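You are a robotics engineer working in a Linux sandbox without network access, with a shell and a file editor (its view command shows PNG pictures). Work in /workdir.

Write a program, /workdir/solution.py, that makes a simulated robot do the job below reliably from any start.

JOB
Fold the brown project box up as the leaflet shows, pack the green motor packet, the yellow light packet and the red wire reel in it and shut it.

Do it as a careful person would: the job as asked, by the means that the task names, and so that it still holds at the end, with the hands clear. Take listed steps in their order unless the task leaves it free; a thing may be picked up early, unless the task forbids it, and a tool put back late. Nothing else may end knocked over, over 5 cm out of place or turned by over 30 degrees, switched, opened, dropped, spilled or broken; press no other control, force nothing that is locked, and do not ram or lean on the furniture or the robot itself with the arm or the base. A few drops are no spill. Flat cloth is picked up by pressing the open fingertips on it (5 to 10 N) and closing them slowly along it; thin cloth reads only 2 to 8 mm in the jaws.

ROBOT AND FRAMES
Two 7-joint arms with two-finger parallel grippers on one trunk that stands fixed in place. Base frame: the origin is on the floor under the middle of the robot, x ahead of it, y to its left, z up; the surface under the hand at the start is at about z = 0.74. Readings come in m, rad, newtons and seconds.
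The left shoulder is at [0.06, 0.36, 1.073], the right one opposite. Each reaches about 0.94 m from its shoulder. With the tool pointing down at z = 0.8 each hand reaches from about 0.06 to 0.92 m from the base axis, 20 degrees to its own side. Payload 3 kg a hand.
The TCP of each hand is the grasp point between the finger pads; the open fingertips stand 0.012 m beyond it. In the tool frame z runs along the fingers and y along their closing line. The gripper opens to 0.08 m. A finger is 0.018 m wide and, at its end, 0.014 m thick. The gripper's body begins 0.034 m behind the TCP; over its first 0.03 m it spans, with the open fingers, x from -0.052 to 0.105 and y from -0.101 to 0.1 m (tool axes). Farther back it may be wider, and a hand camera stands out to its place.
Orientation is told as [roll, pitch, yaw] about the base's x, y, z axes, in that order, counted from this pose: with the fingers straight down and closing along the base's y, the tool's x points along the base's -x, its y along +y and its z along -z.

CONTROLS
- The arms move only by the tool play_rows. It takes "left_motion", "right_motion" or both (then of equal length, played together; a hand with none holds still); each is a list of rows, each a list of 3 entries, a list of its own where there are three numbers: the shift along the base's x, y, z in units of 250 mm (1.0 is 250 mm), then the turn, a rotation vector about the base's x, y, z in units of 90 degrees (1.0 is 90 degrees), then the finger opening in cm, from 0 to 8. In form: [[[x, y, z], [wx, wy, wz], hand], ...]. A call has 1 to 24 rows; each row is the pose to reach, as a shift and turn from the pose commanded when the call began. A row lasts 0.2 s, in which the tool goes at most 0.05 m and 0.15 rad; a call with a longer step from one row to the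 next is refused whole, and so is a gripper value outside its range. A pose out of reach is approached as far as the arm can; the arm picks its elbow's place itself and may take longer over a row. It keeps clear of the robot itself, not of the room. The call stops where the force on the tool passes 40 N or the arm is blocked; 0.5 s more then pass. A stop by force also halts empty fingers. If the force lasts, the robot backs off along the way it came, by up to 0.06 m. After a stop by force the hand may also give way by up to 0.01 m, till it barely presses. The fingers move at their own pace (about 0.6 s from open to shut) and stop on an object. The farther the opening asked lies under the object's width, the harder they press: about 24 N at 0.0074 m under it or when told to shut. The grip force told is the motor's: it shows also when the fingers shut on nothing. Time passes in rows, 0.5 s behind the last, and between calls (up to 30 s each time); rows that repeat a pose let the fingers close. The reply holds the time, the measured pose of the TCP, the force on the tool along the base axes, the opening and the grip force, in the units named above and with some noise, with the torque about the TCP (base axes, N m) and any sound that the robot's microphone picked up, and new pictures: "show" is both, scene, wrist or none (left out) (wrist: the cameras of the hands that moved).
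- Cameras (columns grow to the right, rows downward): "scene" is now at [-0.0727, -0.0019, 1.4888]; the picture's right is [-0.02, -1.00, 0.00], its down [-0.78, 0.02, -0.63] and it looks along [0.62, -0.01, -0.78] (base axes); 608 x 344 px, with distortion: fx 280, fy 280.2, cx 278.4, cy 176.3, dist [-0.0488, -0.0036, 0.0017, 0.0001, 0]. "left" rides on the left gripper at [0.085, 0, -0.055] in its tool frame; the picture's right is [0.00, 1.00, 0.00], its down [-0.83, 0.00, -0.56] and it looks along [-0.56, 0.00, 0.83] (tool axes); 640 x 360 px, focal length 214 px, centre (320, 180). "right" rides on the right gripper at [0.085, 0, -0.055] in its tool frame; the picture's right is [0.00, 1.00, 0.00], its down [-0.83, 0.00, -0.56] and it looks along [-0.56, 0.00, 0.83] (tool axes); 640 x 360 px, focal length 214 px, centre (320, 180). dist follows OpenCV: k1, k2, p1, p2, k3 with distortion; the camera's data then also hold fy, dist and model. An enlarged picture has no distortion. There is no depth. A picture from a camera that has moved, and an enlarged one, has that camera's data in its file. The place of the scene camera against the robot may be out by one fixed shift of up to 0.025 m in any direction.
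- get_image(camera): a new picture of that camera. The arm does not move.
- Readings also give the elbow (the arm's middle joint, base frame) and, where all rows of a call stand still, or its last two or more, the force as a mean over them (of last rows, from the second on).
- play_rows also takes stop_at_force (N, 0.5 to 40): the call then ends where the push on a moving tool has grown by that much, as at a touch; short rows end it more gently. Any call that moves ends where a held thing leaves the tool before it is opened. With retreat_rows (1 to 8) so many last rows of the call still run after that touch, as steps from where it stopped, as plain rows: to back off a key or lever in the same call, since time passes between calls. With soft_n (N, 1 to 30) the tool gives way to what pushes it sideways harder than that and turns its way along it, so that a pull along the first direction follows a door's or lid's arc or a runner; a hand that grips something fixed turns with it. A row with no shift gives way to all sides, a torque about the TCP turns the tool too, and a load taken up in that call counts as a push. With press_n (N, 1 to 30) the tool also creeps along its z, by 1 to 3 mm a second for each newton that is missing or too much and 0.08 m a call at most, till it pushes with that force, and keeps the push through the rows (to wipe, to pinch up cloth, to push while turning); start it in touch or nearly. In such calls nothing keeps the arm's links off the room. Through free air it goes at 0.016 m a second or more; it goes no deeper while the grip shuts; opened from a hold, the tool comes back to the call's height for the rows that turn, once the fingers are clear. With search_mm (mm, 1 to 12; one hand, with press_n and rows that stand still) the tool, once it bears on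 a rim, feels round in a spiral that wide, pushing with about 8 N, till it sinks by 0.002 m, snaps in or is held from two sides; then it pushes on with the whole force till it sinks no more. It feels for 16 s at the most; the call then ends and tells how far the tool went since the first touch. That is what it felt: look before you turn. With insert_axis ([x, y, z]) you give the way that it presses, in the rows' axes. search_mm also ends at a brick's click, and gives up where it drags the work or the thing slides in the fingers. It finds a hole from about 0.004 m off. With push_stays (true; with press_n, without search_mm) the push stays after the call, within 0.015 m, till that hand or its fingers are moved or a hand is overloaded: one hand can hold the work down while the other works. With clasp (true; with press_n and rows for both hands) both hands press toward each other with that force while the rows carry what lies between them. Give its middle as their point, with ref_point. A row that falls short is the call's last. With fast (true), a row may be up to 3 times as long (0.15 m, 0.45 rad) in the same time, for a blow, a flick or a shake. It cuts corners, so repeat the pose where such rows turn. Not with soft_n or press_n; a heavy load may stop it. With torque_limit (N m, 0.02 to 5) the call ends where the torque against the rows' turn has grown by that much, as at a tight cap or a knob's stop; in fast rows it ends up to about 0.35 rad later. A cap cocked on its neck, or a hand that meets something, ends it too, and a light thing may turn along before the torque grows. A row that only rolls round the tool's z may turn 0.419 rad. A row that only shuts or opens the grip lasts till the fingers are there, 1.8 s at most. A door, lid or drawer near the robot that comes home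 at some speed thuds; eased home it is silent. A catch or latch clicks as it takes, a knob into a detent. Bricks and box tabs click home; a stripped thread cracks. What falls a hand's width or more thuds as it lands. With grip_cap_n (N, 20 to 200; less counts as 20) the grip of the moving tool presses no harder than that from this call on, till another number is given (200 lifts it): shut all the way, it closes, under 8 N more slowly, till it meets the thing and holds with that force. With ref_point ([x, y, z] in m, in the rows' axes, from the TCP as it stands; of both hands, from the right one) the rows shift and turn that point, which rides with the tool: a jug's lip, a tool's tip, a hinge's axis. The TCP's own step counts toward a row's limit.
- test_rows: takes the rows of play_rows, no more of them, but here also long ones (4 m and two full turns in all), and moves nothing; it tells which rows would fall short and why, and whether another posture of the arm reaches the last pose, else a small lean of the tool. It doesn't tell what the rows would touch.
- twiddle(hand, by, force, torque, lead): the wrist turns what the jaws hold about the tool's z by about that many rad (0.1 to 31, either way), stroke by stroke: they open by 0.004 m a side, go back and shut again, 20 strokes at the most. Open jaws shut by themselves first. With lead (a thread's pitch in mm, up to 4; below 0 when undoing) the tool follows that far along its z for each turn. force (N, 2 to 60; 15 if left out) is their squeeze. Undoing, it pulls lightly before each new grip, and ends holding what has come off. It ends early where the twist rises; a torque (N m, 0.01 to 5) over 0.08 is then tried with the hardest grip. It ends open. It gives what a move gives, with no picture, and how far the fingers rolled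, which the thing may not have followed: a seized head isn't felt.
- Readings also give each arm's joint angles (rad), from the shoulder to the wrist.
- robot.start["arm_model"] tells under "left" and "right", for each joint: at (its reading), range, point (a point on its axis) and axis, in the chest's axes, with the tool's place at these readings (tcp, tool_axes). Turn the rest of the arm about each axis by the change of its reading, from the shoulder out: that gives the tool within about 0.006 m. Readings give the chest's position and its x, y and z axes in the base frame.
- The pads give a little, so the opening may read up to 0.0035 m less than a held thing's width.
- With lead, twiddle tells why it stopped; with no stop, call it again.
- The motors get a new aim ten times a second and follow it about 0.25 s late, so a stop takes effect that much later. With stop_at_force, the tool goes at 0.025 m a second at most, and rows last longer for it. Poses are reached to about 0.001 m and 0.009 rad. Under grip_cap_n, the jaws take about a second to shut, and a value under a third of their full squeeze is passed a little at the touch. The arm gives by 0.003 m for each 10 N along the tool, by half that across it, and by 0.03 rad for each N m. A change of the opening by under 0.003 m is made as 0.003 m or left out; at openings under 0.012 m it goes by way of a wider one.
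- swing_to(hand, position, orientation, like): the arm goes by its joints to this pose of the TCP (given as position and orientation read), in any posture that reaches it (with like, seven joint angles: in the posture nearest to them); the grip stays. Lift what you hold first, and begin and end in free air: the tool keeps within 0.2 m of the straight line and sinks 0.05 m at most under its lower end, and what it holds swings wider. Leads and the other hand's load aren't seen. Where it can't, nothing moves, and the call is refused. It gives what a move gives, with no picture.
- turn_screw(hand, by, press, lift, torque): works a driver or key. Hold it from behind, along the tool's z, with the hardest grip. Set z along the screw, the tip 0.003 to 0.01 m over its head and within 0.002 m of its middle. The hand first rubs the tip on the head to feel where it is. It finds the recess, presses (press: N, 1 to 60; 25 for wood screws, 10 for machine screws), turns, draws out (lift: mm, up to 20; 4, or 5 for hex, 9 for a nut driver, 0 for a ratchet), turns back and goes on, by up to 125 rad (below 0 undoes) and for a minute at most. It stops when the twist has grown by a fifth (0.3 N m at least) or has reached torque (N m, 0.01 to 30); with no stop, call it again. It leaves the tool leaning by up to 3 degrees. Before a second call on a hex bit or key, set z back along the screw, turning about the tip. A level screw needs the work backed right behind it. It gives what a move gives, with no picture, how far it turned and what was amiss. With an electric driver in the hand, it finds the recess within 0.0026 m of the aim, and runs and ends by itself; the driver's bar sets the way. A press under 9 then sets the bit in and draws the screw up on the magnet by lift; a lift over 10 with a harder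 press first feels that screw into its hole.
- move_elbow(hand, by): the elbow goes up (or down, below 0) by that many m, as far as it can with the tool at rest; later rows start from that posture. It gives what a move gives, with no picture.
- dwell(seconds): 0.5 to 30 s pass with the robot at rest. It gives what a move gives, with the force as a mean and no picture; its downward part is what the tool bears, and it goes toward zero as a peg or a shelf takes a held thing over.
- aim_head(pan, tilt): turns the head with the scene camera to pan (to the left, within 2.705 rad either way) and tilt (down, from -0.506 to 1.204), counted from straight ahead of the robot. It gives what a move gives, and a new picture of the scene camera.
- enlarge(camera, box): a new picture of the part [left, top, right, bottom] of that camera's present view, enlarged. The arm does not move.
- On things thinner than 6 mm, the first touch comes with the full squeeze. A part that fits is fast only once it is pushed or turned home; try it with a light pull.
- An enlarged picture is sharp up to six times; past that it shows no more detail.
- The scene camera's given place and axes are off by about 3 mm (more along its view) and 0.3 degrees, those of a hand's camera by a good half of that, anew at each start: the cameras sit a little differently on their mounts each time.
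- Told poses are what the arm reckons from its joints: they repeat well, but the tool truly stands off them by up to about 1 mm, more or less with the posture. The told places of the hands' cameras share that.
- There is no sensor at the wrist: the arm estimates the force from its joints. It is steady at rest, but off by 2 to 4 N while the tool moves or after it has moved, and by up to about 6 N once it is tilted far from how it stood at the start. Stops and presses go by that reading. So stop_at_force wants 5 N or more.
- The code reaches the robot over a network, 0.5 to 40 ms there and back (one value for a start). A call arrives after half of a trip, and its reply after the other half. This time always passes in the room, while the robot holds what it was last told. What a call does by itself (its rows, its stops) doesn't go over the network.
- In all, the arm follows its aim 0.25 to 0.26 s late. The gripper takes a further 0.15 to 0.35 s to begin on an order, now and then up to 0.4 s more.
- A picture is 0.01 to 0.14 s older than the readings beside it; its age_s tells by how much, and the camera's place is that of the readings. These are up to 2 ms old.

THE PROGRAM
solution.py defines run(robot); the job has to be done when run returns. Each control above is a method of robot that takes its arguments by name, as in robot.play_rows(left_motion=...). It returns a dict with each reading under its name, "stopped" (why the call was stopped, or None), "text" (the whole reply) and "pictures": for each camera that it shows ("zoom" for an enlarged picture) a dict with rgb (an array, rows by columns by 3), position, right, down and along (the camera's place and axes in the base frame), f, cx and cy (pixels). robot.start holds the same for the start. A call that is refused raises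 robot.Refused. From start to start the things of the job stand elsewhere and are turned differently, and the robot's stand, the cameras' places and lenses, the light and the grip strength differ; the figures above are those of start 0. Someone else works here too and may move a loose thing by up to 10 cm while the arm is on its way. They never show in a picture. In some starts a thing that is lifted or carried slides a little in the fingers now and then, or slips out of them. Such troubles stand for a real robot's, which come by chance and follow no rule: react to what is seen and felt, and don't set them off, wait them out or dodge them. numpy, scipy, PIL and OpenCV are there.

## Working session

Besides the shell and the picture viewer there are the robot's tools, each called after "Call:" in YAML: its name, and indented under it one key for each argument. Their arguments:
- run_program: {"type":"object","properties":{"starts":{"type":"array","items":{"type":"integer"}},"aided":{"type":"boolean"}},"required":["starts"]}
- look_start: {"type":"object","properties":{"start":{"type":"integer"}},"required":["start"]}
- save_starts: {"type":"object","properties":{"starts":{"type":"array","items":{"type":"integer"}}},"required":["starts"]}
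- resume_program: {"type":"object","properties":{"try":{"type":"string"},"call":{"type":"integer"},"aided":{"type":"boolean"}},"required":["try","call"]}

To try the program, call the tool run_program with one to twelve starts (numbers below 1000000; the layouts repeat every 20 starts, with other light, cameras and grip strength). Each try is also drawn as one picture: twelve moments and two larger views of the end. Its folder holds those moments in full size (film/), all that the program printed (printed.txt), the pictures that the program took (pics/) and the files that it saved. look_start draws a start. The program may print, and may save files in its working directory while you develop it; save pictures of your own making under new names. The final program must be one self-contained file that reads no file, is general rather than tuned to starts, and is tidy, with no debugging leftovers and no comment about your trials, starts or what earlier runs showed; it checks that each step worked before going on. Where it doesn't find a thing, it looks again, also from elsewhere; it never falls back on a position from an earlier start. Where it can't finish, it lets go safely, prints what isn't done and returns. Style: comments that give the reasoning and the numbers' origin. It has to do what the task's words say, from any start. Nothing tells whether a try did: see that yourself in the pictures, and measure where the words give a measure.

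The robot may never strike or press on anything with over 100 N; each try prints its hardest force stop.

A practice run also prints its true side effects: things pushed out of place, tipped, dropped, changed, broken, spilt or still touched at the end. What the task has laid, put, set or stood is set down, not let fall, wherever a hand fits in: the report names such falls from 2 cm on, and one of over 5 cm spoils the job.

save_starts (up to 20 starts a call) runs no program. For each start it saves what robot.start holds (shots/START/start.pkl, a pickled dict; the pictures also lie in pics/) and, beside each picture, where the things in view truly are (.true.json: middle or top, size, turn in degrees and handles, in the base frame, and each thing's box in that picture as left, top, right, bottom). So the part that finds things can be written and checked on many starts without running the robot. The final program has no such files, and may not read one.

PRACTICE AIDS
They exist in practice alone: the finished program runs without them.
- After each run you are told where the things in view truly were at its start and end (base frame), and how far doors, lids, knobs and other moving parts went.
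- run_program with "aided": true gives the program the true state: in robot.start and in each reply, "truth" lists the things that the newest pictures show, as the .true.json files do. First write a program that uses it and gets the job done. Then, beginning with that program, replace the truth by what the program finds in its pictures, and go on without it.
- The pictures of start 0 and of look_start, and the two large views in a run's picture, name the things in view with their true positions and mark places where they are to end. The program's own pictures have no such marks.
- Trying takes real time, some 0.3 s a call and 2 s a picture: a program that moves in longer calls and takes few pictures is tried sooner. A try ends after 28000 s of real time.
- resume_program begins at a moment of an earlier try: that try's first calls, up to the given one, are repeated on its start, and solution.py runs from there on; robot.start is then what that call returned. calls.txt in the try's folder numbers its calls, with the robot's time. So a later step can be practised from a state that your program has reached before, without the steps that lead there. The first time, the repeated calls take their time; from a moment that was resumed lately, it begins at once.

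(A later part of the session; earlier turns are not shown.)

```bash
cd /workdir; cat src/h_job.py; cat dev/build; cat dev/hook.py; cat dev/lg
```

```text
# ---------------------------------------------------------------- the job

SWEEP = 262         # the turning blank reaches 207 from its middle, a packet 35 from its own; 20 to spare
# The fingertips' heights. A thing may slip out, and must then fall by less than 50 mm.
GRIP = 4            # over the underside of a thing that they hold
LOW = 38            # for carrying over the other things, which are 20 high, even if it slides by 14
OVER_WALL = 53      # for carrying over the walls, which are 45.5 high


class Job(Folder):
    def __init__(self, robot):
        super().__init__(robot)
        self.top = self.edge = self.room = self.work = None
        self.load = None                # (hand, the thing that it holds, its pose where it took it)

    def floor(self, point):
        """The height of what a thing lies on there: the box's floor or the table."""
        return 3.0 * np.all(abs(self.box.local(point)[:2]) < [89, 56])

    def spot(self, item):
        """Finds the thing with the scene camera: where it last was, or else anywhere on the table."""
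        def seek(near, within):
            self.found[item] = find_item(self.close_up(near[None], within), item, near, 1.6 * within, self.floor(near))
            return self.found[item]
        if self.found.get(item) and seek(self.found[item].frame.c, 140):
            return self.found[item]
        self.stand_back()
        for x, y in ((x, y) for x in (0, 250, -200) for y in (0, 300, -300)):
            if seek(self.box.point(0, MIDDLE) + [x, y, 0], 190):
                return self.found[item]
        raise Upset(f'the {item.name} is not to be seen')

    def survey(self, number):
        self.find_box()
        self.calibrate()
        self.top = TopView(self.picture('scene'))
        self.edge, self.room = self.top.room(self.box, [self.spot(item).frame.c for item in ITEMS])
        # The hands reach out to these lines round the blank, and the near side's finger needs some table.
        lines = np.vstack([[0, MIDDLE] + 245 * unit(np.linspace(-40, 50, 12)).T]
                          + [np.linspace((-60, y), (110, y), 12) for y in (-270, 330)])
        places = self.top.xy[(self.top.xy[..., 0] > self.edge + 150) & (abs(self.top.xy[..., 1] + 50) < 100)]
        room = self.room[tuple(np.moveaxis(self.top.cell(places[:, None] + lines), -1, 0))]
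        # Both arms work at ease round x = 500 and y = -40. Where x - y is under 500, the near wing
        # brings the left wrist too close to its shoulder.
        cost = (4 * np.maximum(25 - room.min(1), 0) + np.linalg.norm((places - [500, -40]) * [0.2, 0.1], axis=1)
                + 2 * np.maximum(500 - places @ [1, -1], 0))
        self.work = Frame(*places[cost.argmin()], 0)
        return True

    def out_of_the_way(self, xy, spare=0):
        """Whether these places are clear of the turning blank and of the finger that raises the lid."""
        x, y = np.moveaxis(xy - self.work.c[:2], -1, 0)
        return ((abs(x) > 85 + spare) | (y < 0) | (y > 335 + spare)) & np.all(
            [np.linalg.norm(xy - frame.point(0, MIDDLE)[:2], axis=-1) > SWEEP + spare for frame in (self.box, self.work)], 0)

    def free_place(self, item, hand, near, allowed):
        """The allowed place on the table nearest to `near` where that hand can set the thing down."""
        xy = self.top.xy
        cost = np.linalg.norm(xy - near[:2], axis=2) + 1000 * ~allowed
        # The hand needs more room behind a thing than beside it: the leaflet stands high.
        cost += 20 * np.maximum(50 - np.minimum(self.room, np.roll(self.room, -20, 0)), 0)
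        cost += 20 * np.maximum(self.edge + 45 - xy[..., 0], 0)
        # Pointing down, a hand reaches from 370 to 750 mm from its shoulder with ease.
        cost += 20 * np.maximum(abs(np.linalg.norm(xy - SHOULDER * [1, SIDE[hand]], axis=2) - 560) - 190, 0)
        for other in set(ITEMS) - {item}:
            cost += 20 * np.maximum(90 - np.linalg.norm(xy - self.found[other].frame.c[:2], axis=2), 0)
        return xy[np.unravel_index(cost.argmin(), cost.shape)]

    def lower(self, hand, q):
        """Goes straight down onto q, feeling its way. Returns by how much it was stopped short."""
        height = self.arms.aim[hand].p[2] - q.p[2]
        touched = self.arms.move(hand, [moved(q, z=z) for z in np.linspace(height, 0, 2 + int(height / 5))[1:]], stop_at_force=8)
        return self.arms.pose(hand).p[2] - q.p[2] if touched else 0

    def grip(self, item, hand, number):
        """Takes the thing across its width, low down: it may slide by 10 mm and still be held."""
        found = self.spot(item)
        self.stand_back(OTHER[hand])

        def over(z):
            # Of the two ways round, the one is taken that has the camera away from the other hand.
            turn = wrap(2 * found.frame.yaw, ACROSS[hand]) / 2 if found.size[0] > found.size[1] else ACROSS[hand]
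            floor = self.floor(found.frame.c)
            return Frame(*found.frame.c[:2], turn).pose(0, 0, floor + z, 0, found.size[1] + (9 if floor else 22 - 4 * number))
        # Someone may move the thing while the hand is on its way, so it looks till nothing has changed.
        for _ in range(4):
            if np.linalg.norm(found.frame.c[:2] - SHOULDER * [1, SIDE[hand]]) > 820:
                raise Upset(f'the {item.name} is out of reach')
            self.arms.travel(70, **{hand: over(62)})
            seen, before = find_item(self.picture(hand), item, found.frame.c, 150, self.floor(found.frame.c)), found
            if not seen:
                self.stand_back(hand)
            found = self.found[item] = seen or self.spot(item)
            if seen and np.linalg.norm(found.frame.c - before.frame.c) < 12:
                break
        else:
            raise Upset(f'the hand does not see the {item.name}')
        self.arms.move(hand, [over(55)] + [over(found.size[2] + 8)] * (not self.floor(found.frame.c)))
        if self.lower(hand, over(GRIP)) > 4:
            raise Upset(f'the fingers came down on the {item.name}')
        for _ in range(2):
            self.arms.move(hand, [self.arms.aim[hand]._replace(o=0)])
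        if not -6 < self.arms.pose(hand).o - found.size[1] < 4:
            raise Upset(f'the fingers missed the {item.name}')
        self.load = hand, item, self.arms.aim[hand]

    def seat(self):
        """Where the load shows in the hand's camera, in mm; a slide down shifts that by as much."""
        hand, item, _ = self.load
        q = self.arms.pose(hand)
        seen = find_item(self.picture(hand), item, q.p, 60, q.p[2] - TABLE - GRIP)
        return (seen.frame.c - q.p)[:2] @ q.R[:2, :2] if seen else np.full(2, 60)

    def lift_over_wall(self, x, y):
        """Raises the load over this place by the box, and sees that it has not slid, or it would catch."""
        hand, _, q = self.load
        seat = self.seat()
        self.arms.travel(LOW, **{hand: moved(q, z=OVER_WALL - GRIP - 3) if self.floor(q.p)
                                 else self.box.pose(x, y, OVER_WALL, ACROSS[hand])})
        if np.linalg.norm(self.seat() - seat) > 4:
            raise Upset('the thing has slid in the fingers')

    def set_down(self, q, high):
        """Takes the load to q, with the fingertips `high` over the table, lets go of it there and rises."""
        hand = self.load[0]
        self.arms.travel(high, **{hand: moved(q, z=TABLE + high - q.p[2])})
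        # A thing that has slid touches early, but by less than the fingers' hold on it.
        if self.lower(hand, moved(q, z=-0.5)) > 16:
            raise Upset('something is in the way')
        self.unload()
        q = self.arms.aim[hand]._replace(o=self.arms.pose(hand).o + 7)
        self.arms.move(hand, [q])
        self.arms.move(hand, [q] + [moved(q, z=z) for z in (5, 20, 55)])

    def unload(self):
        """The thing is to be sought under the hand from now on."""
        (hand, item, _), self.load = self.load, None
        self.found[item] = self.found[item]._replace(frame=Frame(*self.arms.pose(hand).p[:2], 0))

    def let_go(self):
        """What a hand still holds is first put back where it was taken."""
        if self.load and self.arms.pose(self.load[0]).o > 10:
            with suppress(Upset):
                self.set_down(self.load[2], OVER_WALL)
        if self.load:
            self.unload()
        super().let_go()

    def make_room(self, number):
        for item in ITEMS:
            if not self.out_of_the_way(self.spot(item).frame.c[:2]):
                hand = 'left' if self.found[item].frame.c[1] > self.box.point(0, MIDDLE)[1] else 'right'
                self.grip(item, hand, number)
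                place = self.free_place(item, hand, self.found[item].frame.c, self.out_of_the_way(self.top.xy, 10))
                self.set_down(Frame(*place, 0).pose(0, 0, GRIP, ACROSS[hand] / 2), LOW)
        self.stand_back()
        return all(self.out_of_the_way(self.spot(item).frame.c[:2]) for item in ITEMS)

    def turn_blank(self, number):
        """Turns and slides the blank to its work place, squeezed between the backs of two fingers."""
        def hands(slid, turned, x, z):
            yaw = (1 - turned) * self.box.yaw
            middle = slid * self.work.point(0, MIDDLE) + (1 - slid) * self.box.point(0, MIDDLE)
            frame = Frame(*(middle - MIDDLE * about('z', yaw)[:, 1])[:2], yaw)
            return {hand: frame.pose(side * way * (x + BACK), 25 + 10 * side, z, ACROSS[hand], ly=12 * side, ref=(0, HALF * side))
                    for hand, side in SIDE.items()}

        def eased(steps):
            """Shares from 0 to 1 that set off and end gently, so that the arms keep in step."""
            return (1 - cosd(np.linspace(0, 180, 3 + int(steps))[1:])) / 2

        def play(rows):
            self.arms.play({hand: [hands(*row)[hand] for row in rows] for hand in SIDE})
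        self.look()
        way = 1 if self.box.yaw > 0 else -1
        self.arms.travel(90, **hands(0, 0, 143, 20))
        self.look()
        # The sides' edges lie at 131.5. Pressed in by 3.5 mm each and raised a little, they don't slip.
        low = CLEAR[number % len(CLEAR)]
        play([(0, 0, 143, 8), (0, 0, 143, 3), (0, 0, 139, low + 1)] + [(0, 0, x, low) for x in (135, 132, 130, 128)])
        # It slides first, so that the corners sweep where there is room.
        distance = np.linalg.norm(self.box.point(0, MIDDLE) - self.work.point(0, MIDDLE))
        play([(0, 0, 128, 2), (0, 0, 128, 4)] + [(share, 0, 128, 4) for share in eased(distance / 10)])
        play([(1, share, 128, 4) for share in eased(abs(self.box.yaw) / 5)])
        play([(1, 1, x, z) for x, z in ((128, 2.5), (128, 1.5), (132, 1.5), (138, 2.5), (138, 70))])
        self.box = self.work
        self.step_aside(*SIDE)
        self.look()
        return abs(self.box.yaw) < 7 and np.linalg.norm(self.box.c - self.work.c) < 12 + 4 * number

    def in_front(self, xy, spare=0):
        """Whether these places lie before the front wall, with room for the right hand's fingers."""
        return (xy - self.box.c[:2]) @ self.box.R[:2, 1] < -95 - spare

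    def bring_round(self, number):
        """Once the lid is up it bars the left hand's way, so all things go to the right one's side."""
        self.release()
        for item in ITEMS:
            if not self.in_front(self.spot(item).frame.c[:2]):
                self.grip(item, 'left', number)
                place = self.free_place(item, 'left', self.box.point(item.slot[0], -120), self.in_front(self.top.xy, 20))
                self.lift_over_wall(item.slot[0], 100)
                self.set_down(Frame(*place, 0).pose(0, 0, GRIP, ACROSS['left']), OVER_WALL)
                self.step_aside('left')
        self.step_aside('right')
        self.look()
        return all(self.in_front(self.spot(item).frame.c[:2]) for item in ITEMS)

    def packed(self, item, slack):
        """Whether the thing lies flat in its slot."""
        self.step_aside('right')
        self.look()
        frame, size = self.spot(item)
        return size == item.size and np.linalg.norm(frame.c - self.box.point(*item.slot)) < slack

    def pack(self, item, number):
        self.release()
        if not self.packed(item, 7 + 3 * number):
            self.grip(item, 'right', number)
            self.lift_over_wall(item.slot[0], -100)
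            self.look()
            self.set_down(self.box.pose(*item.slot, 3 + GRIP, ACROSS['right']), OVER_WALL)
            return self.packed(item, 7 + 3 * number)
        return True

    def check_packing(self, number):
        return all(self.floor(self.spot(item).frame.c) or self.pack(item, number) for item in ITEMS)

    def steps(self):
        """(what, step, the creases that it moves), in the leaflet's order."""
        yield 'find the blank and the things', self.survey
        yield 'clear the table round the blank', self.make_room
        yield 'turn the blank', self.turn_blank
        for end in (1, -1):
            yield f'fold the {END[end]}side', partial(self.fold_side, end), END[end] + 'side'
        for end in END:
            yield f'fold the {END[end]}front ear', partial(self.fold_ear, end, -1), END[end] + 'side', END[end] + 'front ear'
        yield 'raise the front wall', self.raise_front_wall, 'front wall'
        yield 'lock the front wall', self.roll_front_wall, 'front wall', 'wall top', 'inner wall'
        for end in END:
            yield f'fold the {END[end]}back ear', partial(self.fold_ear, end, 1), END[end] + 'back ear'
        yield 'bring the things round to the front', self.bring_round
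        yield 'raise the back wall', self.raise_back_wall, 'lid', 'back wall'
        for end in END:
            yield f'fold the {END[end]}wing', partial(self.fold_wing, end), 'lid', 'back wall', END[end] + 'wing'
        yield 'fold the flap', self.fold_flap, 'lid', 'back wall', 'flap'
        for item in ITEMS:
            yield f'pack the {item.name}', partial(self.pack, item)
        yield 'see that all is packed', self.check_packing
        yield 'shut the box', self.shut, 'lid', 'back wall'


def run(robot):
    job = Job(robot)
    steps = list(job.steps())
    try:
        while steps:
            job.attempt(*steps[0])
            steps.pop(0)
    except GiveUp:
        print('Not done: ' + '; '.join(step[0] for step in steps) + '.')
        job.let_go()
    try:
        job.stand_back()
    except Upset as trouble:
        print(f'The hands could not stand back: {trouble}.')
#!/usr/bin/env python3
# build [final] [until=WORDS] [from=RUNDIR:WORDS] [v] [extra=FILE]
import sys, glob, re
o=dict((a.split('=',1)+[1])[:2] for a in sys.argv[1:])
s=''.join(open(f).read() for f in sorted(glob.glob('/workdir/src/?_*.py')))
if 'final' not in o:
    states=[]
    for spec in o.get('from','').split(',') if 'from' in o else []:
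        run,frm=spec.split(':'); f=sorted(glob.glob('/workdir/runs/%s/state_*%s*.b64'%(run,frm.replace(' ','_'))))[0]; states.append((open(f).read(),frm)); print(f)
    s+='\n\nSTATES=%r\nUNTIL=%r\nVERBOSE=%r\n'%(states,o.get('until'),int(o.get('v',0)))+open('/workdir/dev/hook.py').read()
    if 'extra' in o: s+=open('/workdir/dev/'+o['extra']).read()
compile(s,'solution.py','exec'); open('/workdir/solution.py','w').write(s); print(len(s.split('\n')),'lines')


# ================= development hook (not part of the final program)
import pickle, zlib, base64, os
np.set_printoptions(precision=1, suppress=True, linewidth=250)
OURS = ['brown project box'] + [i.name for i in ITEMS]
class Dev: n = 0; truth = {}; fresh = set(); log = open('log.txt', 'w'); t = 0; job = None; frm = None
def L(*a): print('#%d t%.0f' % (Dev.n, Dev.t), *a, file=Dev.log, flush=True)
def tname(n): return 'brown project box ' + n.replace('near wing', 'left lid wing').replace('far wing', 'right lid wing').replace('near ', 'left ').replace('far ', 'right ').replace('flap', 'lid flap')
def ab(n): return {'floor': 'FL', 'flap': 'Fp', 'lid': 'Li', 'far wing': 'fW', 'near wing': 'nW'}.get(n) or ''.join(w[0] if w in ('near', 'far') else w[0].upper() for w in n.split())
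def tangles(): return {n: Dev.truth[tname(n)]['now'] for n in PANELS if tname(n) in Dev.truth}
def tbox():
    b = Dev.truth.get('brown project box')
    return b and Frame(b['centre'][0] * 1000, b['centre'][1] * 1000, b['yaw'])
def note(r):
    Dev.t = r.get('time_s', Dev.t); Dev.fresh = set()
    for t in r.get('truth') or []:
        old = Dev.truth.get(t['name'])
        if old and t['name'] in OURS and np.linalg.norm(np.subtract(t['centre'], old['centre'])) > .02 and min(np.linalg.norm(np.subtract(t['centre'], Dev.job.arms.readings[h + '_position'])) for h in SIDE) > .05 and 'inside' not in t['name']:
            L('MOVED', t['name'], old['centre'], t['centre'])
        Dev.truth[t['name']] = t; Dev.fresh.add(t['name'])
_call = Arms.call
def call(self, control, **a):
    r = _call(self, control, **a); Dev.n += 1; note(r)
    if r.get('stopped'): L('STOP', r['stopped'][:110], hands())
    for l in r['text'].split('\n'):
        if l.startswith('heard'): L(l[:100])
    if control == 'play_rows':
        for l in r['text'].split('\n'):
            if not re.match(r'(left_|right_|chest|head|time_s|heard|stopped|truth|(left|right) joints allow|played|nothing|stops so far)', l) and l.strip(): L('TEXT', l[:300])
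    if VERBOSE and control in ('play_rows', 'dwell'): L('   ', hands(), angs(), joints(self) if VERBOSE > 1 else '')
    return r
Arms.call = call
_play = Arms.play
def joints(self): return ' '.join('%s[%s] e%s' % (h[0], I(np.degrees(self.readings[h + '_joint angles'])), I(1000 * np.array(self.readings[h + '_elbow']))) for h in SIDE)
def play(self, ways, **k):
    try: return _play(self, ways, **k)
    except Upset as u:
        if 'short' in str(u):
            L('SHORT', hands(), 'lag', [I(self.lag(h)) for h in ways], joints(self))
            try: L('TEST', self.robot.test_rows(**{h + '_motion': [[[0, 0, 0], [0, 0, 0], self.aim[h].o / 10]] for h in ways})['text'][:400]); Dev.n += 1
            except Exception as e: L('TEST', e)
        raise
Arms.play = play
I = lambda v: ','.join('%d' % round(x) for x in v)
def hands():
    j = Dev.job; F = tbox() or j.box
    return ' '.join('%s %s o%.0f F%s' % (h[0], I(F.local(j.arms.pose(h).p)), j.arms.pose(h).o, I(np.array(j.arms.readings[h + '_contact_force']) @ F.R)) for h in SIDE)
def angs(): return ' '.join('%s%.0f' % (ab(n), a) for n, a in tangles().items() if abs(a) > 1.5 and not (n in Dev.job.locked and abs(a - 90) < 3.5))
def err():
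    j = Dev.job; T = tbox()
    return 'box %s y%.1f' % (I(j.box.c[:2]), j.box.yaw) + (' e%s %.1f' % (T.local(j.box.c)[:2], wrap(j.box.yaw - T.yaw)) + (' TILT%g' % Dev.truth['brown project box']['tilt'] if Dev.truth['brown project box']['tilt'] else '') if T else '')
_place = BoxView.place
def place(self, frame, angles, loose, reaches):
    r = _place(self, frame, angles, loose, reaches); Dev.share = r[1]; Dev.mis = self.misfit(r[0], angles, 4); return r
BoxView.place = place
_look = Bench.look
def look(self, *creases):
    self.follow(); before = dict(box=(*self.box.c[:2], self.box.yaw), angles=dict(self.angles), loose=self.loose(), creases=creases, fix=self.fix['scene'], hue=self.table_hue, held=bool(self.held))
    try: _look(self, *creases)
    finally:
        T = tangles(); B = tbox()
        pickle.dump(dict(before, truth=T, tbox=B and (*B.c[:2], B.yaw)), open('look_%03d.pkl' % Dev.n, 'wb'))
        L('look', err(), 'sh%.2f mis%.0f' % (Dev.share, Dev.mis), ' '.join('%s=%.0f/%s' % (ab(n), self.angles.get(n, 0), '%.0f' % T[n] if n in T else '?') for n in creases), '|', angs() if creases else '')
Bench.look = look
_align = align
def align(views, *a, **k):
    x, s = _align(views, *a, **k)
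    if len(views) > 3: L('calib', (100 * s).round(), x[3:6], x[6:9] * 1000, x[9:12], x[15:18])
    return x, s
_find = find_item
def find_item(view, item, near, within, floor=0.0):
    f = _find(view, item, near, within, floor); t = Dev.truth.get(item.name)
    L('find', item.name.split()[0], 'f%.0f' % view.picture['f'], f and '%s y%.0f h%d' % (I(f.frame.c[:2]), f.frame.yaw, f.size[2]), t and f and 'e%s %.0f' % (f.frame.c[:2] - np.array(t['centre'][:2]) * 1000, wrap(2 * (f.frame.yaw - t['yaw'])) / 2), t and 'z%.0f t%g' % (t['centre'][2] * 1000 - 740, t['tilt']))
    return f
Job.find_item = staticmethod(find_item)
_edge = Folder.press_edge
def press_edge(self, *a):
    f = _edge(self, *a); L('edge felt %.1f' % f, hands()); return f
Folder.press_edge = press_edge
_print = print
def print(*a, **k):
    if 'file' not in k: L('PRINT', *a)
    _print(*a, **k)
_seat = Job.seat
def seat(self):
    s = _seat(self); t = Dev.truth.get(self.load[1].name); L('seat', s, t and 'hang %.1f' % (self.arms.pose(self.load[0]).p[2] - 1000 * t['foot_top_z'][0])); return s
Job.seat = seat
def freeze(j):
    fr = lambda F: F and (*F.c[:2], F.yaw)
    return dict(n=Dev.n, t=Dev.t, fix=j.fix, hue=j.table_hue, box=fr(j.box), angles=j.angles, locked=j.locked, work=fr(j.work), edge=j.edge, room=None if j.room is None else np.clip(j.room, -100, 100).astype('i1'),
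                found={i.name: (fr(f.frame), f.size) for i, f in j.found.items() if f}, held=j.held and (*j.held[:2], tuple(j.held[2]), fr(j.held[3])), aim={h: tuple(q) for h, q in j.arms.aim.items()}, clicks=j.arms.clicks,
                scene=j.scene and {k: v for k, v in j.scene.picture.items() if k != 'rgb'}, truth=Dev.truth)
def thaw(j, s):
    Dev.n = s['n']; Dev.truth = s['truth']; j.fix = s['fix']; j.table_hue = s['hue']; j.box = Frame(*s['box']); j.angles = s['angles']; j.locked = s['locked']; j.work = Frame(*s['work']); j.edge = s['edge']; j.room = s['room'].astype(float)
    j.found = {i: Found(Frame(*s['found'][i.name][0]), s['found'][i.name][1]) for i in ITEMS if i.name in s['found']}
    j.held = s['held'] and (*s['held'][:2], Pose(*s['held'][2]), Frame(*s['held'][3])); j.arms.aim = {h: Pose(*q) for h, q in s['aim'].items()}; j.arms.clicks = s['clicks']
    j.scene = View(dict(s['scene'], rgb=np.full((344, 608, 3), 99, 'u1')), j.fix['scene']); j.top = TopView(j.scene)
_attempt = Bench.attempt
def attempt(self, what, *a, **k):
    if Dev.job is None:
        Dev.job = self; note(self.arms.readings)
        if STATES and self.arms.readings['time_s'] > 0:
            ss = [(pickle.loads(zlib.decompress(base64.b64decode(s))), w) for s, w in STATES]
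            s, Dev.frm = min(ss, key=lambda sw: sum(np.linalg.norm(sw[0]['aim'][h][0] - self.arms.pose(h).p) for h in SIDE) + abs(sw[0].get('t', Dev.t) - Dev.t))
            thaw(self, s)
    if Dev.frm and Dev.frm not in what: return
    Dev.frm = None
    open('state_%03d_%s.b64' % (Dev.n, what.replace(' ', '_')), 'wb').write(base64.b64encode(zlib.compress(pickle.dumps(freeze(self)))))
    if UNTIL and UNTIL in what: L('END', err(), angs()); raise StopIteration
    L('==', what, joints(self.arms) if VERBOSE else ''); _attempt(self, what, *a, **k)
    if 'things' in what: L('work', I(self.work.c[:2]), 'edge', self.edge, err())
Bench.attempt = attempt
_run = run
def run(robot):
    try: _run(robot)
    except StopIteration: return
    Dev.job.box_view(Dev.job.box, 60); B = tbox()
    L('FINAL', err(), angs(), B and [(I(B.local(np.array(t['centre']) * 1000)), t['tilt']) for t in [Dev.truth.get(i.name) for i in ITEMS] if t])
#!/bin/bash
# lg RUN START FROM TO
f=$(ls -d /workdir/runs/$1*_start$2)/log.txt
sed -n "/$3/,/${4:-NEVER}/p" $f | grep -v 'stops so far' | sed 's/stopped in //; s/the force on the tool //; s/(the readings are.*now //; s/; the commanded pose[^l]*l[i ]* l /  l /; s/PRINT While trying to /! /' | cut -c1-${W:-190}
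```

```bash
cd /workdir; dev/build v=2
```

```text
1538 lines
```

Call:
run_program:
  starts: [0,5,7,15,1,2]
  aided: true

```text
start 0: the program ran to its end; ended at 746 s after 394 calls; force stops 0; side effects: none; picture: runs/076_start0/film.png
truly, at the start (base frame, m): brown project box middle [0.541, 0.001, 0.741], turned -74.0 degrees; green motor packet middle [0.624, 0.235, 0.75], turned -130.0 degrees; brown project box inside top [0.542, 0.002, 0.743], turned -74.0 degrees; yellow light packet middle [0.434, 0.17, 0.749], turned 28.0 degrees; red wire reel middle [0.583, -0.242, 0.75], turned 102.0 degrees; brown project box right back ear middle [0.646, -0.083, 0.741], turned to 0.0 degrees (shut 90.0, open 0.0); brown project box right side middle [0.571, -0.105, 0.741], turned to 0.0 degrees (shut 90.0, open 0.0); deck spacer middle [0.586, 0.52, 0.766], turned 90.0 degrees; brass thumb nut middle [0.526, 0.52, 0.754], turned 90.0 degrees; brown project box right lid wing middle [0.716, -0.052, 0.741], turned to 0.0 degrees (shut 90.0, open 0.0); brown project box left back ear middle [0.585, 0.129, 0.741], turned to 0.0 degrees (shut 90.0, open 0.0); brown project box right front ear middle [0.494, -0.127, 0.741], turned to -0.0 degrees (shut 90.0, open 0.0); rover battery middle [0.466, 0.527, 0.755], turned -90.0 degrees; brown project box left lid wing middle [0.661, 0.14, 0.741], turned to 0.0 degrees (shut 90.0, open 0.0); brown project box left side middle [0.51, 0.108, 0.741], turned to 0.0 degrees (shut 90.0, open 0.0); deck spacer middle [0.586, 0.57, 0.766], turned 90.0 degrees
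truly, at the end (base frame, m): brown project box middle [0.518, -0.018, 0.741], turned 23.0 degrees; green motor packet middle [0.558, -0.017, 0.753], turned -66.0 degrees; yellow light packet middle [0.49, -0.046, 0.752], turned -67.0 degrees; red wire reel middle [0.505, 0.013, 0.753], turned 80.0 degrees; brown project box right back ear middle [0.556, 0.057, 0.763], turned to 89.3 degrees (shut 90.0, open 0.0); brown project box back wall middle [0.495, 0.035, 0.763], turned to 86.5 degrees (shut 90.0, open 0.0); brown project box wall top middle [0.539, -0.067, 0.785], turned to 87.9 degrees (shut 90.0, open 0.0); brown project box left front ear middle [0.482, -0.092, 0.763], turned to 89.5 degrees (shut 90.0, open 0.0); brown project box lid flap middle [0.536, -0.059, 0.778], turned to 90.3 degrees (shut 90.0, open 0.0); brown project box front wall middle [0.541, -0.07, 0.763], turned to 89.3 degrees (shut 90.0, open 0.0); brown project box inner wall middle [0.538, -0.064, 0.764], turned to 91.1 degrees (shut 90.0, open 0.0); brown project box left back ear middle [0.438, 0.005, 0.763], turned to 89.3 degrees (shut 90.0, open 0.0); brown project box left lid wing middle [0.439, -0.048, 0.775], turned to 90.3 degrees (shut 90.0, open 0.0); brown project box lid middle [0.515, -0.011, 0.79], turned to 87.5 degrees (shut 90.0, open 0.0); brown project box right lid wing middle [0.593, 0.019, 0.775], turned to 92.6 degrees (shut 90.0, open 0.0); brown project box left side middle [0.436, -0.054, 0.763], turned to 90.0 degrees (shut 90.0, open 0.0)
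truly, parts that move: brown project box right back ear turns from 90 (shut) to 0 (open) degrees: 0 at the start, -28 to 155.7 on the way, 89.3 at the end; brown project box right side turns from 90 (shut) to 0 (open) degrees: 0 at the start, 0 to 148.3 on the way, 89.9 at the end; brown project box right lid wing turns from 90 (shut) to 0 (open) degrees: 0 at the start, -0.3 to 156.3 on the way, 92.6 at the end; brown project box left back ear turns from 90 (shut) to 0 (open) degrees: 0 at the start, -31.8 to 155.4 on the way, 89.3 at the end; brown project box right front ear turns from 90 (shut) to 0 (open) degrees: -0 at the start, -27.8 to 157.8 on the way, 89.5 at the end; brown project box left lid wing turns from 90 (shut) to 0 (open) degrees: 0 at the start, 0 to 153.5 on the way, 90.3 at the end; brown project box left side turns from 90 (shut) to 0 (open) degrees: 0 at the start, 0 to 149.2 on the way, 90 at the end; brown project box left front ear turns from 90 (shut) to 0 (open) degrees: -0 at the start, -31.2 to 154.2 on the way, 89.5 at the end
While trying to fold the far wing: the box is not where it was.
While trying to shut the box: the left hand fell short of its aim.
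While trying to shut the box: the left hand fell short of its aim.
While trying to shut the box: the left hand fell short of its aim.
While trying to shut the box: the left hand fell short of its aim.
While trying to shut the box: the left hand fell short of its aim.
Not done: shut the box.
The hands could not stand back: the left hand fell short of its aim.

start 5: the program ran to its end; ended at 868 s after 455 calls; force stops 0; side effects: none; picture: runs/076_start5/film.png
truly, at the start (base frame, m): brown project box middle [0.471, -0.004, 0.741], turned 55.0 degrees; green motor packet middle [0.495, 0.273, 0.75], turned 129.0 degrees; brown project box inside top [0.469, -0.003, 0.743], turned 55.0 degrees; yellow light packet middle [0.59, 0.26, 0.749], turned 142.0 degrees; red wire reel middle [0.337, -0.161, 0.75], turned -162.0 degrees; brown project box inner wall middle [0.575, -0.078, 0.741], turned to -0.0 degrees (shut 90.0, open 0.0); brown project box wall top middle [0.555, -0.064, 0.741], turned to -0.0 degrees (shut 90.0, open 0.0); brown project box front wall middle [0.534, -0.05, 0.741], turned to -0.0 degrees (shut 90.0, open 0.0); brown project box left front ear middle [0.472, -0.141, 0.741], turned to -0.0 degrees (shut 90.0, open 0.0); brown project box right front ear middle [0.6, 0.039, 0.741], turned to -0.0 degrees (shut 90.0, open 0.0); box leaflet middle [0.815, 0.159, 0.873], turned -87.0 degrees; brown project box left side middle [0.407, -0.095, 0.741], turned to 0.0 degrees (shut 90.0, open 0.0); brown project box right back ear middle [0.471, 0.131, 0.741], turned to 0.0 degrees (shut 90.0, open 0.0); brown project box right side middle [0.535, 0.086, 0.741], turned to 0.0 degrees (shut 90.0, open 0.0);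 brown project box right lid wing middle [0.403, 0.166, 0.741], turned to 0.0 degrees (shut 90.0, open 0.0); deck spacer middle [0.486, 0.62, 0.766], turned 90.0 degrees
truly, at the end (base frame, m): brown project box middle [0.464, -0.062, 0.741], turned 6.0 degrees; green motor packet middle [0.502, -0.066, 0.753], turned 95.0 degrees; yellow light packet middle [0.426, -0.073, 0.752], turned 96.0 degrees; deck spacer middle [0.486, 0.62, 0.766], turned 90.0 degrees; brass thumb nut middle [0.426, 0.62, 0.754], turned 90.0 degrees; rover battery middle [0.366, 0.627, 0.755], turned -90.0 degrees; brown project box wall top middle [0.47, -0.115, 0.784], turned to 94.9 degrees (shut 90.0, open 0.0); deck spacer middle [0.486, 0.67, 0.766], turned 90.0 degrees; brass thumb nut middle [0.426, 0.67, 0.754], turned 90.0 degrees; brown project box left front ear middle [0.408, -0.121, 0.763], turned to 89.6 degrees (shut 90.0, open 0.0); brown project box front wall middle [0.47, -0.118, 0.763], turned to 89.4 degrees (shut 90.0, open 0.0); brown project box inner wall middle [0.469, -0.111, 0.763], turned to 84.1 degrees (shut 90.0, open 0.0); brown project box lid flap middle [0.469, -0.107, 0.767], turned to 86.3 degrees (shut 90.0, open 0.0); rover parts board middle [0.421, 0.695, 0.752], turned -90.0 degrees; brown project box lid middle [0.463, -0.054, 0.784], turned to 93.1 degrees (shut 90.0, open 0.0); brown project box left side middle [0.376, -0.071, 0.763], turned to 90.3 degrees (shut 90.0, open 0.0)
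truly, parts that move: brown project box inner wall turns from 90 (shut) to 0 (open) degrees: -0 at the start, -0.3 to 106.9 on the way, 84.1 at the end; brown project box wall top turns from 90 (shut) to 0 (open) degrees: -0 at the start, -0.6 to 98 on the way, 94.9 at the end; brown project box front wall turns from 90 (shut) to 0 (open) degrees: -0 at the start, -0 to 91 on the way, 89.4 at the end; brown project box left front ear turns from 90 (shut) to 0 (open) degrees: -0 at the start, -28 to 155.7 on the way, 89.6 at the end; brown project box right front ear turns from 90 (shut) to 0 (open) degrees: -0 at the start, -30.8 to 155.6 on the way, 89.6 at the end; brown project box left side turns from 90 (shut) to 0 (open) degrees: 0 at the start, -0.1 to 148.4 on the way, 90.3 at the end; brown project box right back ear turns from 90 (shut) to 0 (open) degrees: 0 at the start, -31.4 to 158.9 on the way, 89.4 at the end; brown project box right side turns from 90 (shut) to 0 (open) degrees: 0 at the start, -0.1 to 149.2 on the way, 91.4 at the end
Not yet able to fold the near front ear.
Not yet able to fold the near wing.
Not yet able to fold the near wing.

start 7: the program ran to its end; ended at 699 s after 365 calls; force stops 0; side effects: none; picture: runs/076_start7/film.png
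truly, at the start (base frame, m): brown project box middle [0.42, 0.014, 0.741], turned -104.0 degrees; green motor packet middle [0.549, 0.368, 0.75], turned -177.0 degrees; brown project box inside top [0.422, 0.013, 0.743], turned -104.0 degrees; yellow light packet middle [0.502, 0.241, 0.749], turned 142.0 degrees; red wire reel middle [0.34, -0.208, 0.75], turned -74.0 degrees; brown project box right lid wing middle [0.545, -0.121, 0.741], turned to 0.0 degrees (shut 90.0, open 0.0); brown project box lid flap middle [0.633, -0.041, 0.741], turned to 0.0 degrees (shut 90.0, open 0.0); brown project box right back ear middle [0.468, -0.113, 0.741], turned to 0.0 degrees (shut 90.0, open 0.0); brown project box lid middle [0.567, -0.024, 0.741], turned to -0.0 degrees (shut 90.0, open 0.0); deck spacer middle [0.486, 0.57, 0.766], turned 90.0 degrees; brown project box left side middle [0.448, 0.121, 0.741], turned to 0.0 degrees (shut 90.0, open 0.0); brown project box back wall middle [0.496, -0.006, 0.741], turned to -0.0 degrees (shut 90.0, open 0.0); brown project box left back ear middle [0.523, 0.101, 0.741], turned to 0.0 degrees (shut 90.0, open 0.0); brown project box right side middle [0.393, -0.094, 0.741], turned to 0.0 degrees (shut 90.0, open 0.0); brass thumb nut middle [0.426, 0.57, 0.754], turned 90.0 degrees; brown project box left front ear middle [0.37, 0.141, 0.741], turned to -0.0 degrees (shut 90.0, open 0.0)
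truly, at the end (base frame, m): brown project box middle [0.505, -0.043, 0.741], turned 5.0 degrees; yellow light packet middle [0.469, -0.059, 0.752], turned 95.0 degrees; red wire reel middle [0.502, -0.009, 0.753], turned -114.0 degrees; deck spacer middle [0.486, 0.57, 0.766], turned 90.0 degrees; brass thumb nut middle [0.426, 0.57, 0.754], turned 90.0 degrees; rover battery middle [0.366, 0.577, 0.755], turned -90.0 degrees; deck spacer middle [0.486, 0.62, 0.766], turned 90.0 degrees; brass thumb nut middle [0.426, 0.62, 0.754], turned 90.0 degrees; rover parts board middle [0.421, 0.645, 0.752], turned -90.0 degrees; rover battery middle [0.366, 0.645, 0.755], turned -90.0 degrees; brown project box wall top middle [0.509, -0.096, 0.785], turned to 88.4 degrees (shut 90.0, open 0.0); brown project box left front ear middle [0.448, -0.101, 0.763], turned to 89.6 degrees (shut 90.0, open 0.0); rover deck middle [0.606, 0.656, 0.763], turned 0.0 degrees; brown project box front wall middle [0.51, -0.099, 0.763], turned to 89.3 degrees (shut 90.0, open 0.0); brown project box inner wall middle [0.509, -0.092, 0.764], turned to 90.9 degrees (shut 90.0, open 0.0); brown project box lid flap middle [0.509, -0.088, 0.767], turned to 86.2 degrees (shut 90.0, open 0.0)
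truly, parts that move: brown project box right lid wing turns from 90 (shut) to 0 (open) degrees: 0 at the start, -0.3 to 148.7 on the way, 87.6 at the end; brown project box lid flap turns from 90 (shut) to 0 (open) degrees: 0 at the start, 0 to 101.2 on the way, 86.2 at the end; brown project box right back ear turns from 90 (shut) to 0 (open) degrees: 0 at the start, -30.7 to 155.5 on the way, 89.3 at the end; brown project box lid turns from 90 (shut) to 0 (open) degrees: -0 at the start, -0 to 93 on the way, 93 at the end; brown project box left side turns from 90 (shut) to 0 (open) degrees: 0 at the start, -0.1 to 148.5 on the way, 90.7 at the end; brown project box back wall turns from 90 (shut) to 0 (open) degrees: -0 at the start, -0.4 to 90.6 on the way, 86.5 at the end; brown project box left back ear turns from 90 (shut) to 0 (open) degrees: 0 at the start, -29 to 155.7 on the way, 89.3 at the end; brown project box right side turns from 90 (shut) to 0 (open) degrees: 0 at the start, 0 to 149 on the way, 90.1 at the end

start 15: the program ran to its end; ended at 790 s after 411 calls; force stops 0; side effects: none; picture: runs/076_start15/film.png
truly, at the start (base frame, m): brown project box middle [0.458, 0.009, 0.741], turned -110.0 degrees; green motor packet middle [0.381, 0.21, 0.75], turned -85.0 degrees; brown project box inside top [0.46, 0.008, 0.743], turned -110.0 degrees; yellow light packet middle [0.577, 0.191, 0.749], turned 176.0 degrees; red wire reel middle [0.366, -0.164, 0.75], turned -106.0 degrees; brown project box right back ear middle [0.493, -0.122, 0.741], turned to 0.0 degrees (shut 90.0, open 0.0); brown project box right lid wing middle [0.568, -0.138, 0.741], turned to 0.0 degrees (shut 90.0, open 0.0); brown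 project box right side middle [0.42, -0.095, 0.741], turned to 0.0 degrees (shut 90.0, open 0.0); deck spacer middle [0.486, 0.52, 0.766], turned 90.0 degrees; brown project box back wall middle [0.531, -0.018, 0.741], turned to -0.0 degrees (shut 90.0, open 0.0); brown project box lid middle [0.6, -0.043, 0.741], turned to -0.0 degrees (shut 90.0, open 0.0); brown project box left front ear middle [0.421, 0.14, 0.741], turned to -0.0 degrees (shut 90.0, open 0.0); brown project box left side middle [0.496, 0.113, 0.741], turned to 0.0 degrees (shut 90.0, open 0.0); brass thumb nut middle [0.426, 0.52, 0.754], turned 90.0 degrees; brown project box right front ear middle [0.345, -0.068, 0.741], turned to -0.0 degrees (shut 90.0, open 0.0); brown project box lid flap middle [0.664, -0.067, 0.741], turned to 0.0 degrees (shut 90.0, open 0.0)
truly, at the end (base frame, m): brown project box middle [0.466, -0.067, 0.741], turned 1.0 degrees; green motor packet middle [0.505, -0.08, 0.753], turned -88.0 degrees; yellow light packet middle [0.43, -0.08, 0.752], turned 91.0 degrees; red wire reel middle [0.466, -0.033, 0.753], turned -150.0 degrees; deck spacer middle [0.486, 0.52, 0.766], turned 90.0 degrees; brass thumb nut middle [0.426, 0.52, 0.754], turned 90.0 degrees; rover battery middle [0.366, 0.527, 0.755], turned -90.0 degrees; deck spacer middle [0.486, 0.57, 0.766], turned 90.0 degrees; brass thumb nut middle [0.426, 0.57, 0.754], turned 90.0 degrees; rover parts board middle [0.421, 0.595, 0.752], turned -90.0 degrees; rover battery middle [0.366, 0.595, 0.755], turned -90.0 degrees; rover deck middle [0.606, 0.606, 0.763], turned 0.0 degrees; brown project box wall top middle [0.467, -0.12, 0.785], turned to 90.2 degrees (shut 90.0, open 0.0); brown project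 box front wall middle [0.467, -0.124, 0.763], turned to 89.3 degrees (shut 90.0, open 0.0); brown project box left front ear middle [0.406, -0.122, 0.762], turned to 89.6 degrees (shut 90.0, open 0.0); brown project box inner wall middle [0.467, -0.117, 0.763], turned to 89.0 degrees (shut 90.0, open 0.0)
truly, parts that move: brown project box right back ear turns from 90 (shut) to 0 (open) degrees: 0 at the start, -29.2 to 157.5 on the way, 89.3 at the end; brown project box right lid wing turns from 90 (shut) to 0 (open) degrees: 0 at the start, -0.3 to 152.4 on the way, 90 at the end; brown project box right side turns from 90 (shut) to 0 (open) degrees: 0 at the start, 0 to 148.6 on the way, 89.7 at the end; brown project box back wall turns from 90 (shut) to 0 (open) degrees: -0 at the start, -0.3 to 90.6 on the way, 86.5 at the end; brown project box lid turns from 90 (shut) to 0 (open) degrees: -0 at the start, -0.2 to 93 on the way, 93 at the end; brown project box left front ear turns from 90 (shut) to 0 (open) degrees: -0 at the start, -32.4 to 155.9 on the way, 89.6 at the end; brown project box left side turns from 90 (shut) to 0 (open) degrees: 0 at the start, -0.1 to 149.5 on the way, 91.4 at the end; brown project box right front ear turns from 90 (shut) to 0 (open) degrees: -0 at the start, -28.6 to 158.4 on the way, 89.5 at the end
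Not yet able to fold the far wing.

start 1: the program ran to its end; ended at 721 s after 370 calls; force stops 0; side effects: none; picture: runs/076_start1/film.png
truly, at the start (base frame, m): brown project box middle [0.623, 0.042, 0.741], turned 93.0 degrees; green motor packet middle [0.709, 0.279, 0.75], turned -125.0 degrees; brown project box inside top [0.621, 0.042, 0.743], turned 93.0 degrees; yellow light packet middle [0.505, 0.265, 0.749], turned 68.0 degrees; red wire reel middle [0.423, -0.247, 0.75], turned 168.0 degrees; brown project box left back ear middle [0.552, -0.072, 0.741], turned to 0.0 degrees (shut 90.0, open 0.0); brown project box left side middle [0.63, -0.068, 0.741], turned to 0.0 degrees (shut 90.0, open 0.0); brown project box left lid wing middle [0.475, -0.067, 0.741], turned to 0.0 degrees (shut 90.0, open 0.0); brown project box left front ear middle [0.71, -0.063, 0.741], turned to -0.0 degrees (shut 90.0, open 0.0); deck spacer middle [0.586, 0.52, 0.766], turned 90.0 degrees; brass thumb nut middle [0.526, 0.52, 0.754], turned 90.0 degrees; brown project box right back ear middle [0.539, 0.148, 0.741], turned to 0.0 degrees (shut 90.0, open 0.0); brown project box back wall middle [0.545, 0.038, 0.741], turned to -0.0 degrees (shut 90.0, open 0.0); brown project box right side middle [0.616, 0.153, 0.741], turned to 0.0 degrees (shut 90.0, open 0.0); brown project box lid middle [0.472, 0.033, 0.741], turned to -0.0 degrees (shut 90.0, open 0.0); rover battery middle [0.466, 0.527, 0.755], turned -90.0 degrees
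truly, at the end (base frame, m): brown project box middle [0.515, -0.025, 0.741], turned 19.0 degrees; green motor packet middle [0.554, -0.028, 0.753], turned -71.0 degrees; yellow light packet middle [0.484, -0.051, 0.752], turned 109.0 degrees; red wire reel middle [0.503, 0.006, 0.753], turned -173.0 degrees; rover battery middle [0.466, 0.527, 0.755], turned -90.0 degrees; brass thumb nut middle [0.526, 0.52, 0.754], turned 90.0 degrees; deck spacer middle [0.586, 0.52, 0.766], turned 90.0 degrees; brass thumb nut middle [0.526, 0.57, 0.754], turned 90.0 degrees; rover battery middle [0.466, 0.595, 0.755], turned -90.0 degrees; rover parts board middle [0.521, 0.595, 0.752], turned -90.0 degrees; brown project box left front ear middle [0.474, -0.096, 0.763], turned to 89.5 degrees (shut 90.0, open 0.0); brown project box wall top middle [0.533, -0.076, 0.785], turned to 85.8 degrees (shut 90.0, open 0.0); rover deck middle [0.706, 0.606, 0.763], turned 0.0 degrees; brown project box front wall middle [0.534, -0.079, 0.763], turned to 89.4 degrees (shut 90.0, open 0.0); brown project box inner wall middle [0.532, -0.073, 0.764], turned to 93.9 degrees (shut 90.0, open 0.0); brown project box lid flap middle [0.53, -0.068, 0.768], turned to 86.0 degrees (shut 90.0, open 0.0)
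truly, parts that move: brown project box left back ear turns from 90 (shut) to 0 (open) degrees: 0 at the start, -31.6 to 156.7 on the way, 89.3 at the end; brown project box left side turns from 90 (shut) to 0 (open) degrees: 0 at the start, 0 to 149.2 on the way, 89.9 at the end; brown project box left lid wing turns from 90 (shut) to 0 (open) degrees: 0 at the start, 0 to 153.1 on the way, 90.1 at the end; brown project box left front ear turns from 90 (shut) to 0 (open) degrees: -0 at the start, -31 to 157.5 on the way, 89.5 at the end; brown project box right back ear turns from 90 (shut) to 0 (open) degrees: 0 at the start, -28.6 to 155.6 on the way, 89.4 at the end; brown project box back wall turns from 90 (shut) to 0 (open) degrees: -0 at the start, -0.2 to 90.6 on the way, 87 at the end; brown project box right side turns from 90 (shut) to 0 (open) degrees: 0 at the start, 0 to 148.4 on the way, 91.3 at the end; brown project box lid turns from 90 (shut) to 0 (open) degrees: -0 at the start, -0 to 92.9 on the way, 92.7 at the end
While trying to fold the far wing: the box is not where it was.

start 2: the program ran to its end; ended at 712 s after 379 calls; force stops 0; side effects: none; picture: runs/076_start2/film.png
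truly, at the start (base frame, m): brown project box middle [0.468, -0.052, 0.741], turned -107.0 degrees; green motor packet middle [0.326, 0.183, 0.75], turned 102.0 degrees; brown project box inside top [0.47, -0.052, 0.743], turned -107.0 degrees; yellow light packet middle [0.558, 0.132, 0.749], turned -146.0 degrees; red wire reel middle [0.569, -0.362, 0.75], turned 73.0 degrees; brown project box right lid wing middle [0.586, -0.193, 0.741], turned to 0.0 degrees (shut 90.0, open 0.0); brown project box right back ear middle [0.51, -0.18, 0.741], turned to 0.0 degrees (shut 90.0, open 0.0); brown project box left back ear middle [0.575, 0.031, 0.741], turned to 0.0 degrees (shut 90.0, open 0.0); brown project box left side middle [0.501, 0.054, 0.741], turned to 0.0 degrees (shut 90.0, open 0.0); brown project box left lid wing middle [0.645, -0.002, 0.741], turned to 0.0 degrees (shut 90.0, open 0.0); box leaflet middle [0.844, -0.166, 0.873], turned -88.0 degrees; brown project box left front ear middle [0.424, 0.077, 0.741], turned to -0.0 degrees (shut 90.0, open 0.0); brown project box lid flap middle [0.678, -0.117, 0.741], turned to 0.0 degrees (shut 90.0, open 0.0); brown project box lid middle [0.613, -0.097, 0.741], turned to -0.0 degrees (shut 90.0, open 0.0); brown project box right side middle [0.436, -0.158, 0.741], turned to 0.0 degrees (shut 90.0, open 0.0); brown project box back wall middle [0.543, -0.075, 0.741], turned to -0.0 degrees (shut 90.0, open 0.0)
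truly, at the end (base frame, m): brown project box middle [0.485, -0.048, 0.741], turned 2.0 degrees; yellow light packet middle [0.45, -0.062, 0.752], turned 91.0 degrees; deck spacer middle [0.486, 0.47, 0.766], turned 90.0 degrees; brass thumb nut middle [0.426, 0.47, 0.754], turned 90.0 degrees; deck spacer middle [0.486, 0.52, 0.766], turned 90.0 degrees; rover battery middle [0.366, 0.477, 0.755], turned -90.0 degrees; brass thumb nut middle [0.426, 0.52, 0.754], turned 90.0 degrees; rover parts board middle [0.421, 0.545, 0.752], turned -90.0 degrees; rover battery middle [0.366, 0.545, 0.755], turned -90.0 degrees; rover deck middle [0.606, 0.556, 0.763], turned 0.0 degrees; deck rest middle [0.606, 0.555, 0.748], turned -90.0 degrees; brown project box wall top middle [0.487, -0.102, 0.785], turned to 89.1 degrees (shut 90.0, open 0.0); brown project box front wall middle [0.487, -0.105, 0.763], turned to 89.3 degrees (shut 90.0, open 0.0); brown project box left front ear middle [0.425, -0.103, 0.762], turned to 89.6 degrees (shut 90.0, open 0.0); brown project box inner wall middle [0.487, -0.098, 0.763], turned to 90.1 degrees (shut 90.0, open 0.0); brown project box lid flap middle [0.486, -0.094, 0.767], turned to 86.3 degrees (shut 90.0, open 0.0)
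truly, parts that move: brown project box right lid wing turns from 90 (shut) to 0 (open) degrees: 0 at the start, -0.3 to 153.2 on the way, 90.4 at the end; brown project box right back ear turns from 90 (shut) to 0 (open) degrees: 0 at the start, -27.8 to 156.7 on the way, 89.3 at the end; brown project box left back ear turns from 90 (shut) to 0 (open) degrees: 0 at the start, -36.4 to 154.8 on the way, 89.4 at the end; brown project box left side turns from 90 (shut) to 0 (open) degrees: 0 at the start, -0.5 to 150.4 on the way, 91.1 at the end; brown project box left lid wing turns from 90 (shut) to 0 (open) degrees: 0 at the start, -1.3 to 156.1 on the way, 92.2 at the end; brown project box left front ear turns from 90 (shut) to 0 (open) degrees: -0 at the start, -35.8 to 155.3 on the way, 89.6 at the end; brown project box lid flap turns from 90 (shut) to 0 (open) degrees: 0 at the start, 0 to 99.8 on the way, 86.3 at the end; brown project box lid turns from 90 (shut) to 0 (open) degrees: -0 at the start, -0 to 93 on the way, 93 at the end
While trying to fold the near wing: the left hand fell short of its aim.
```

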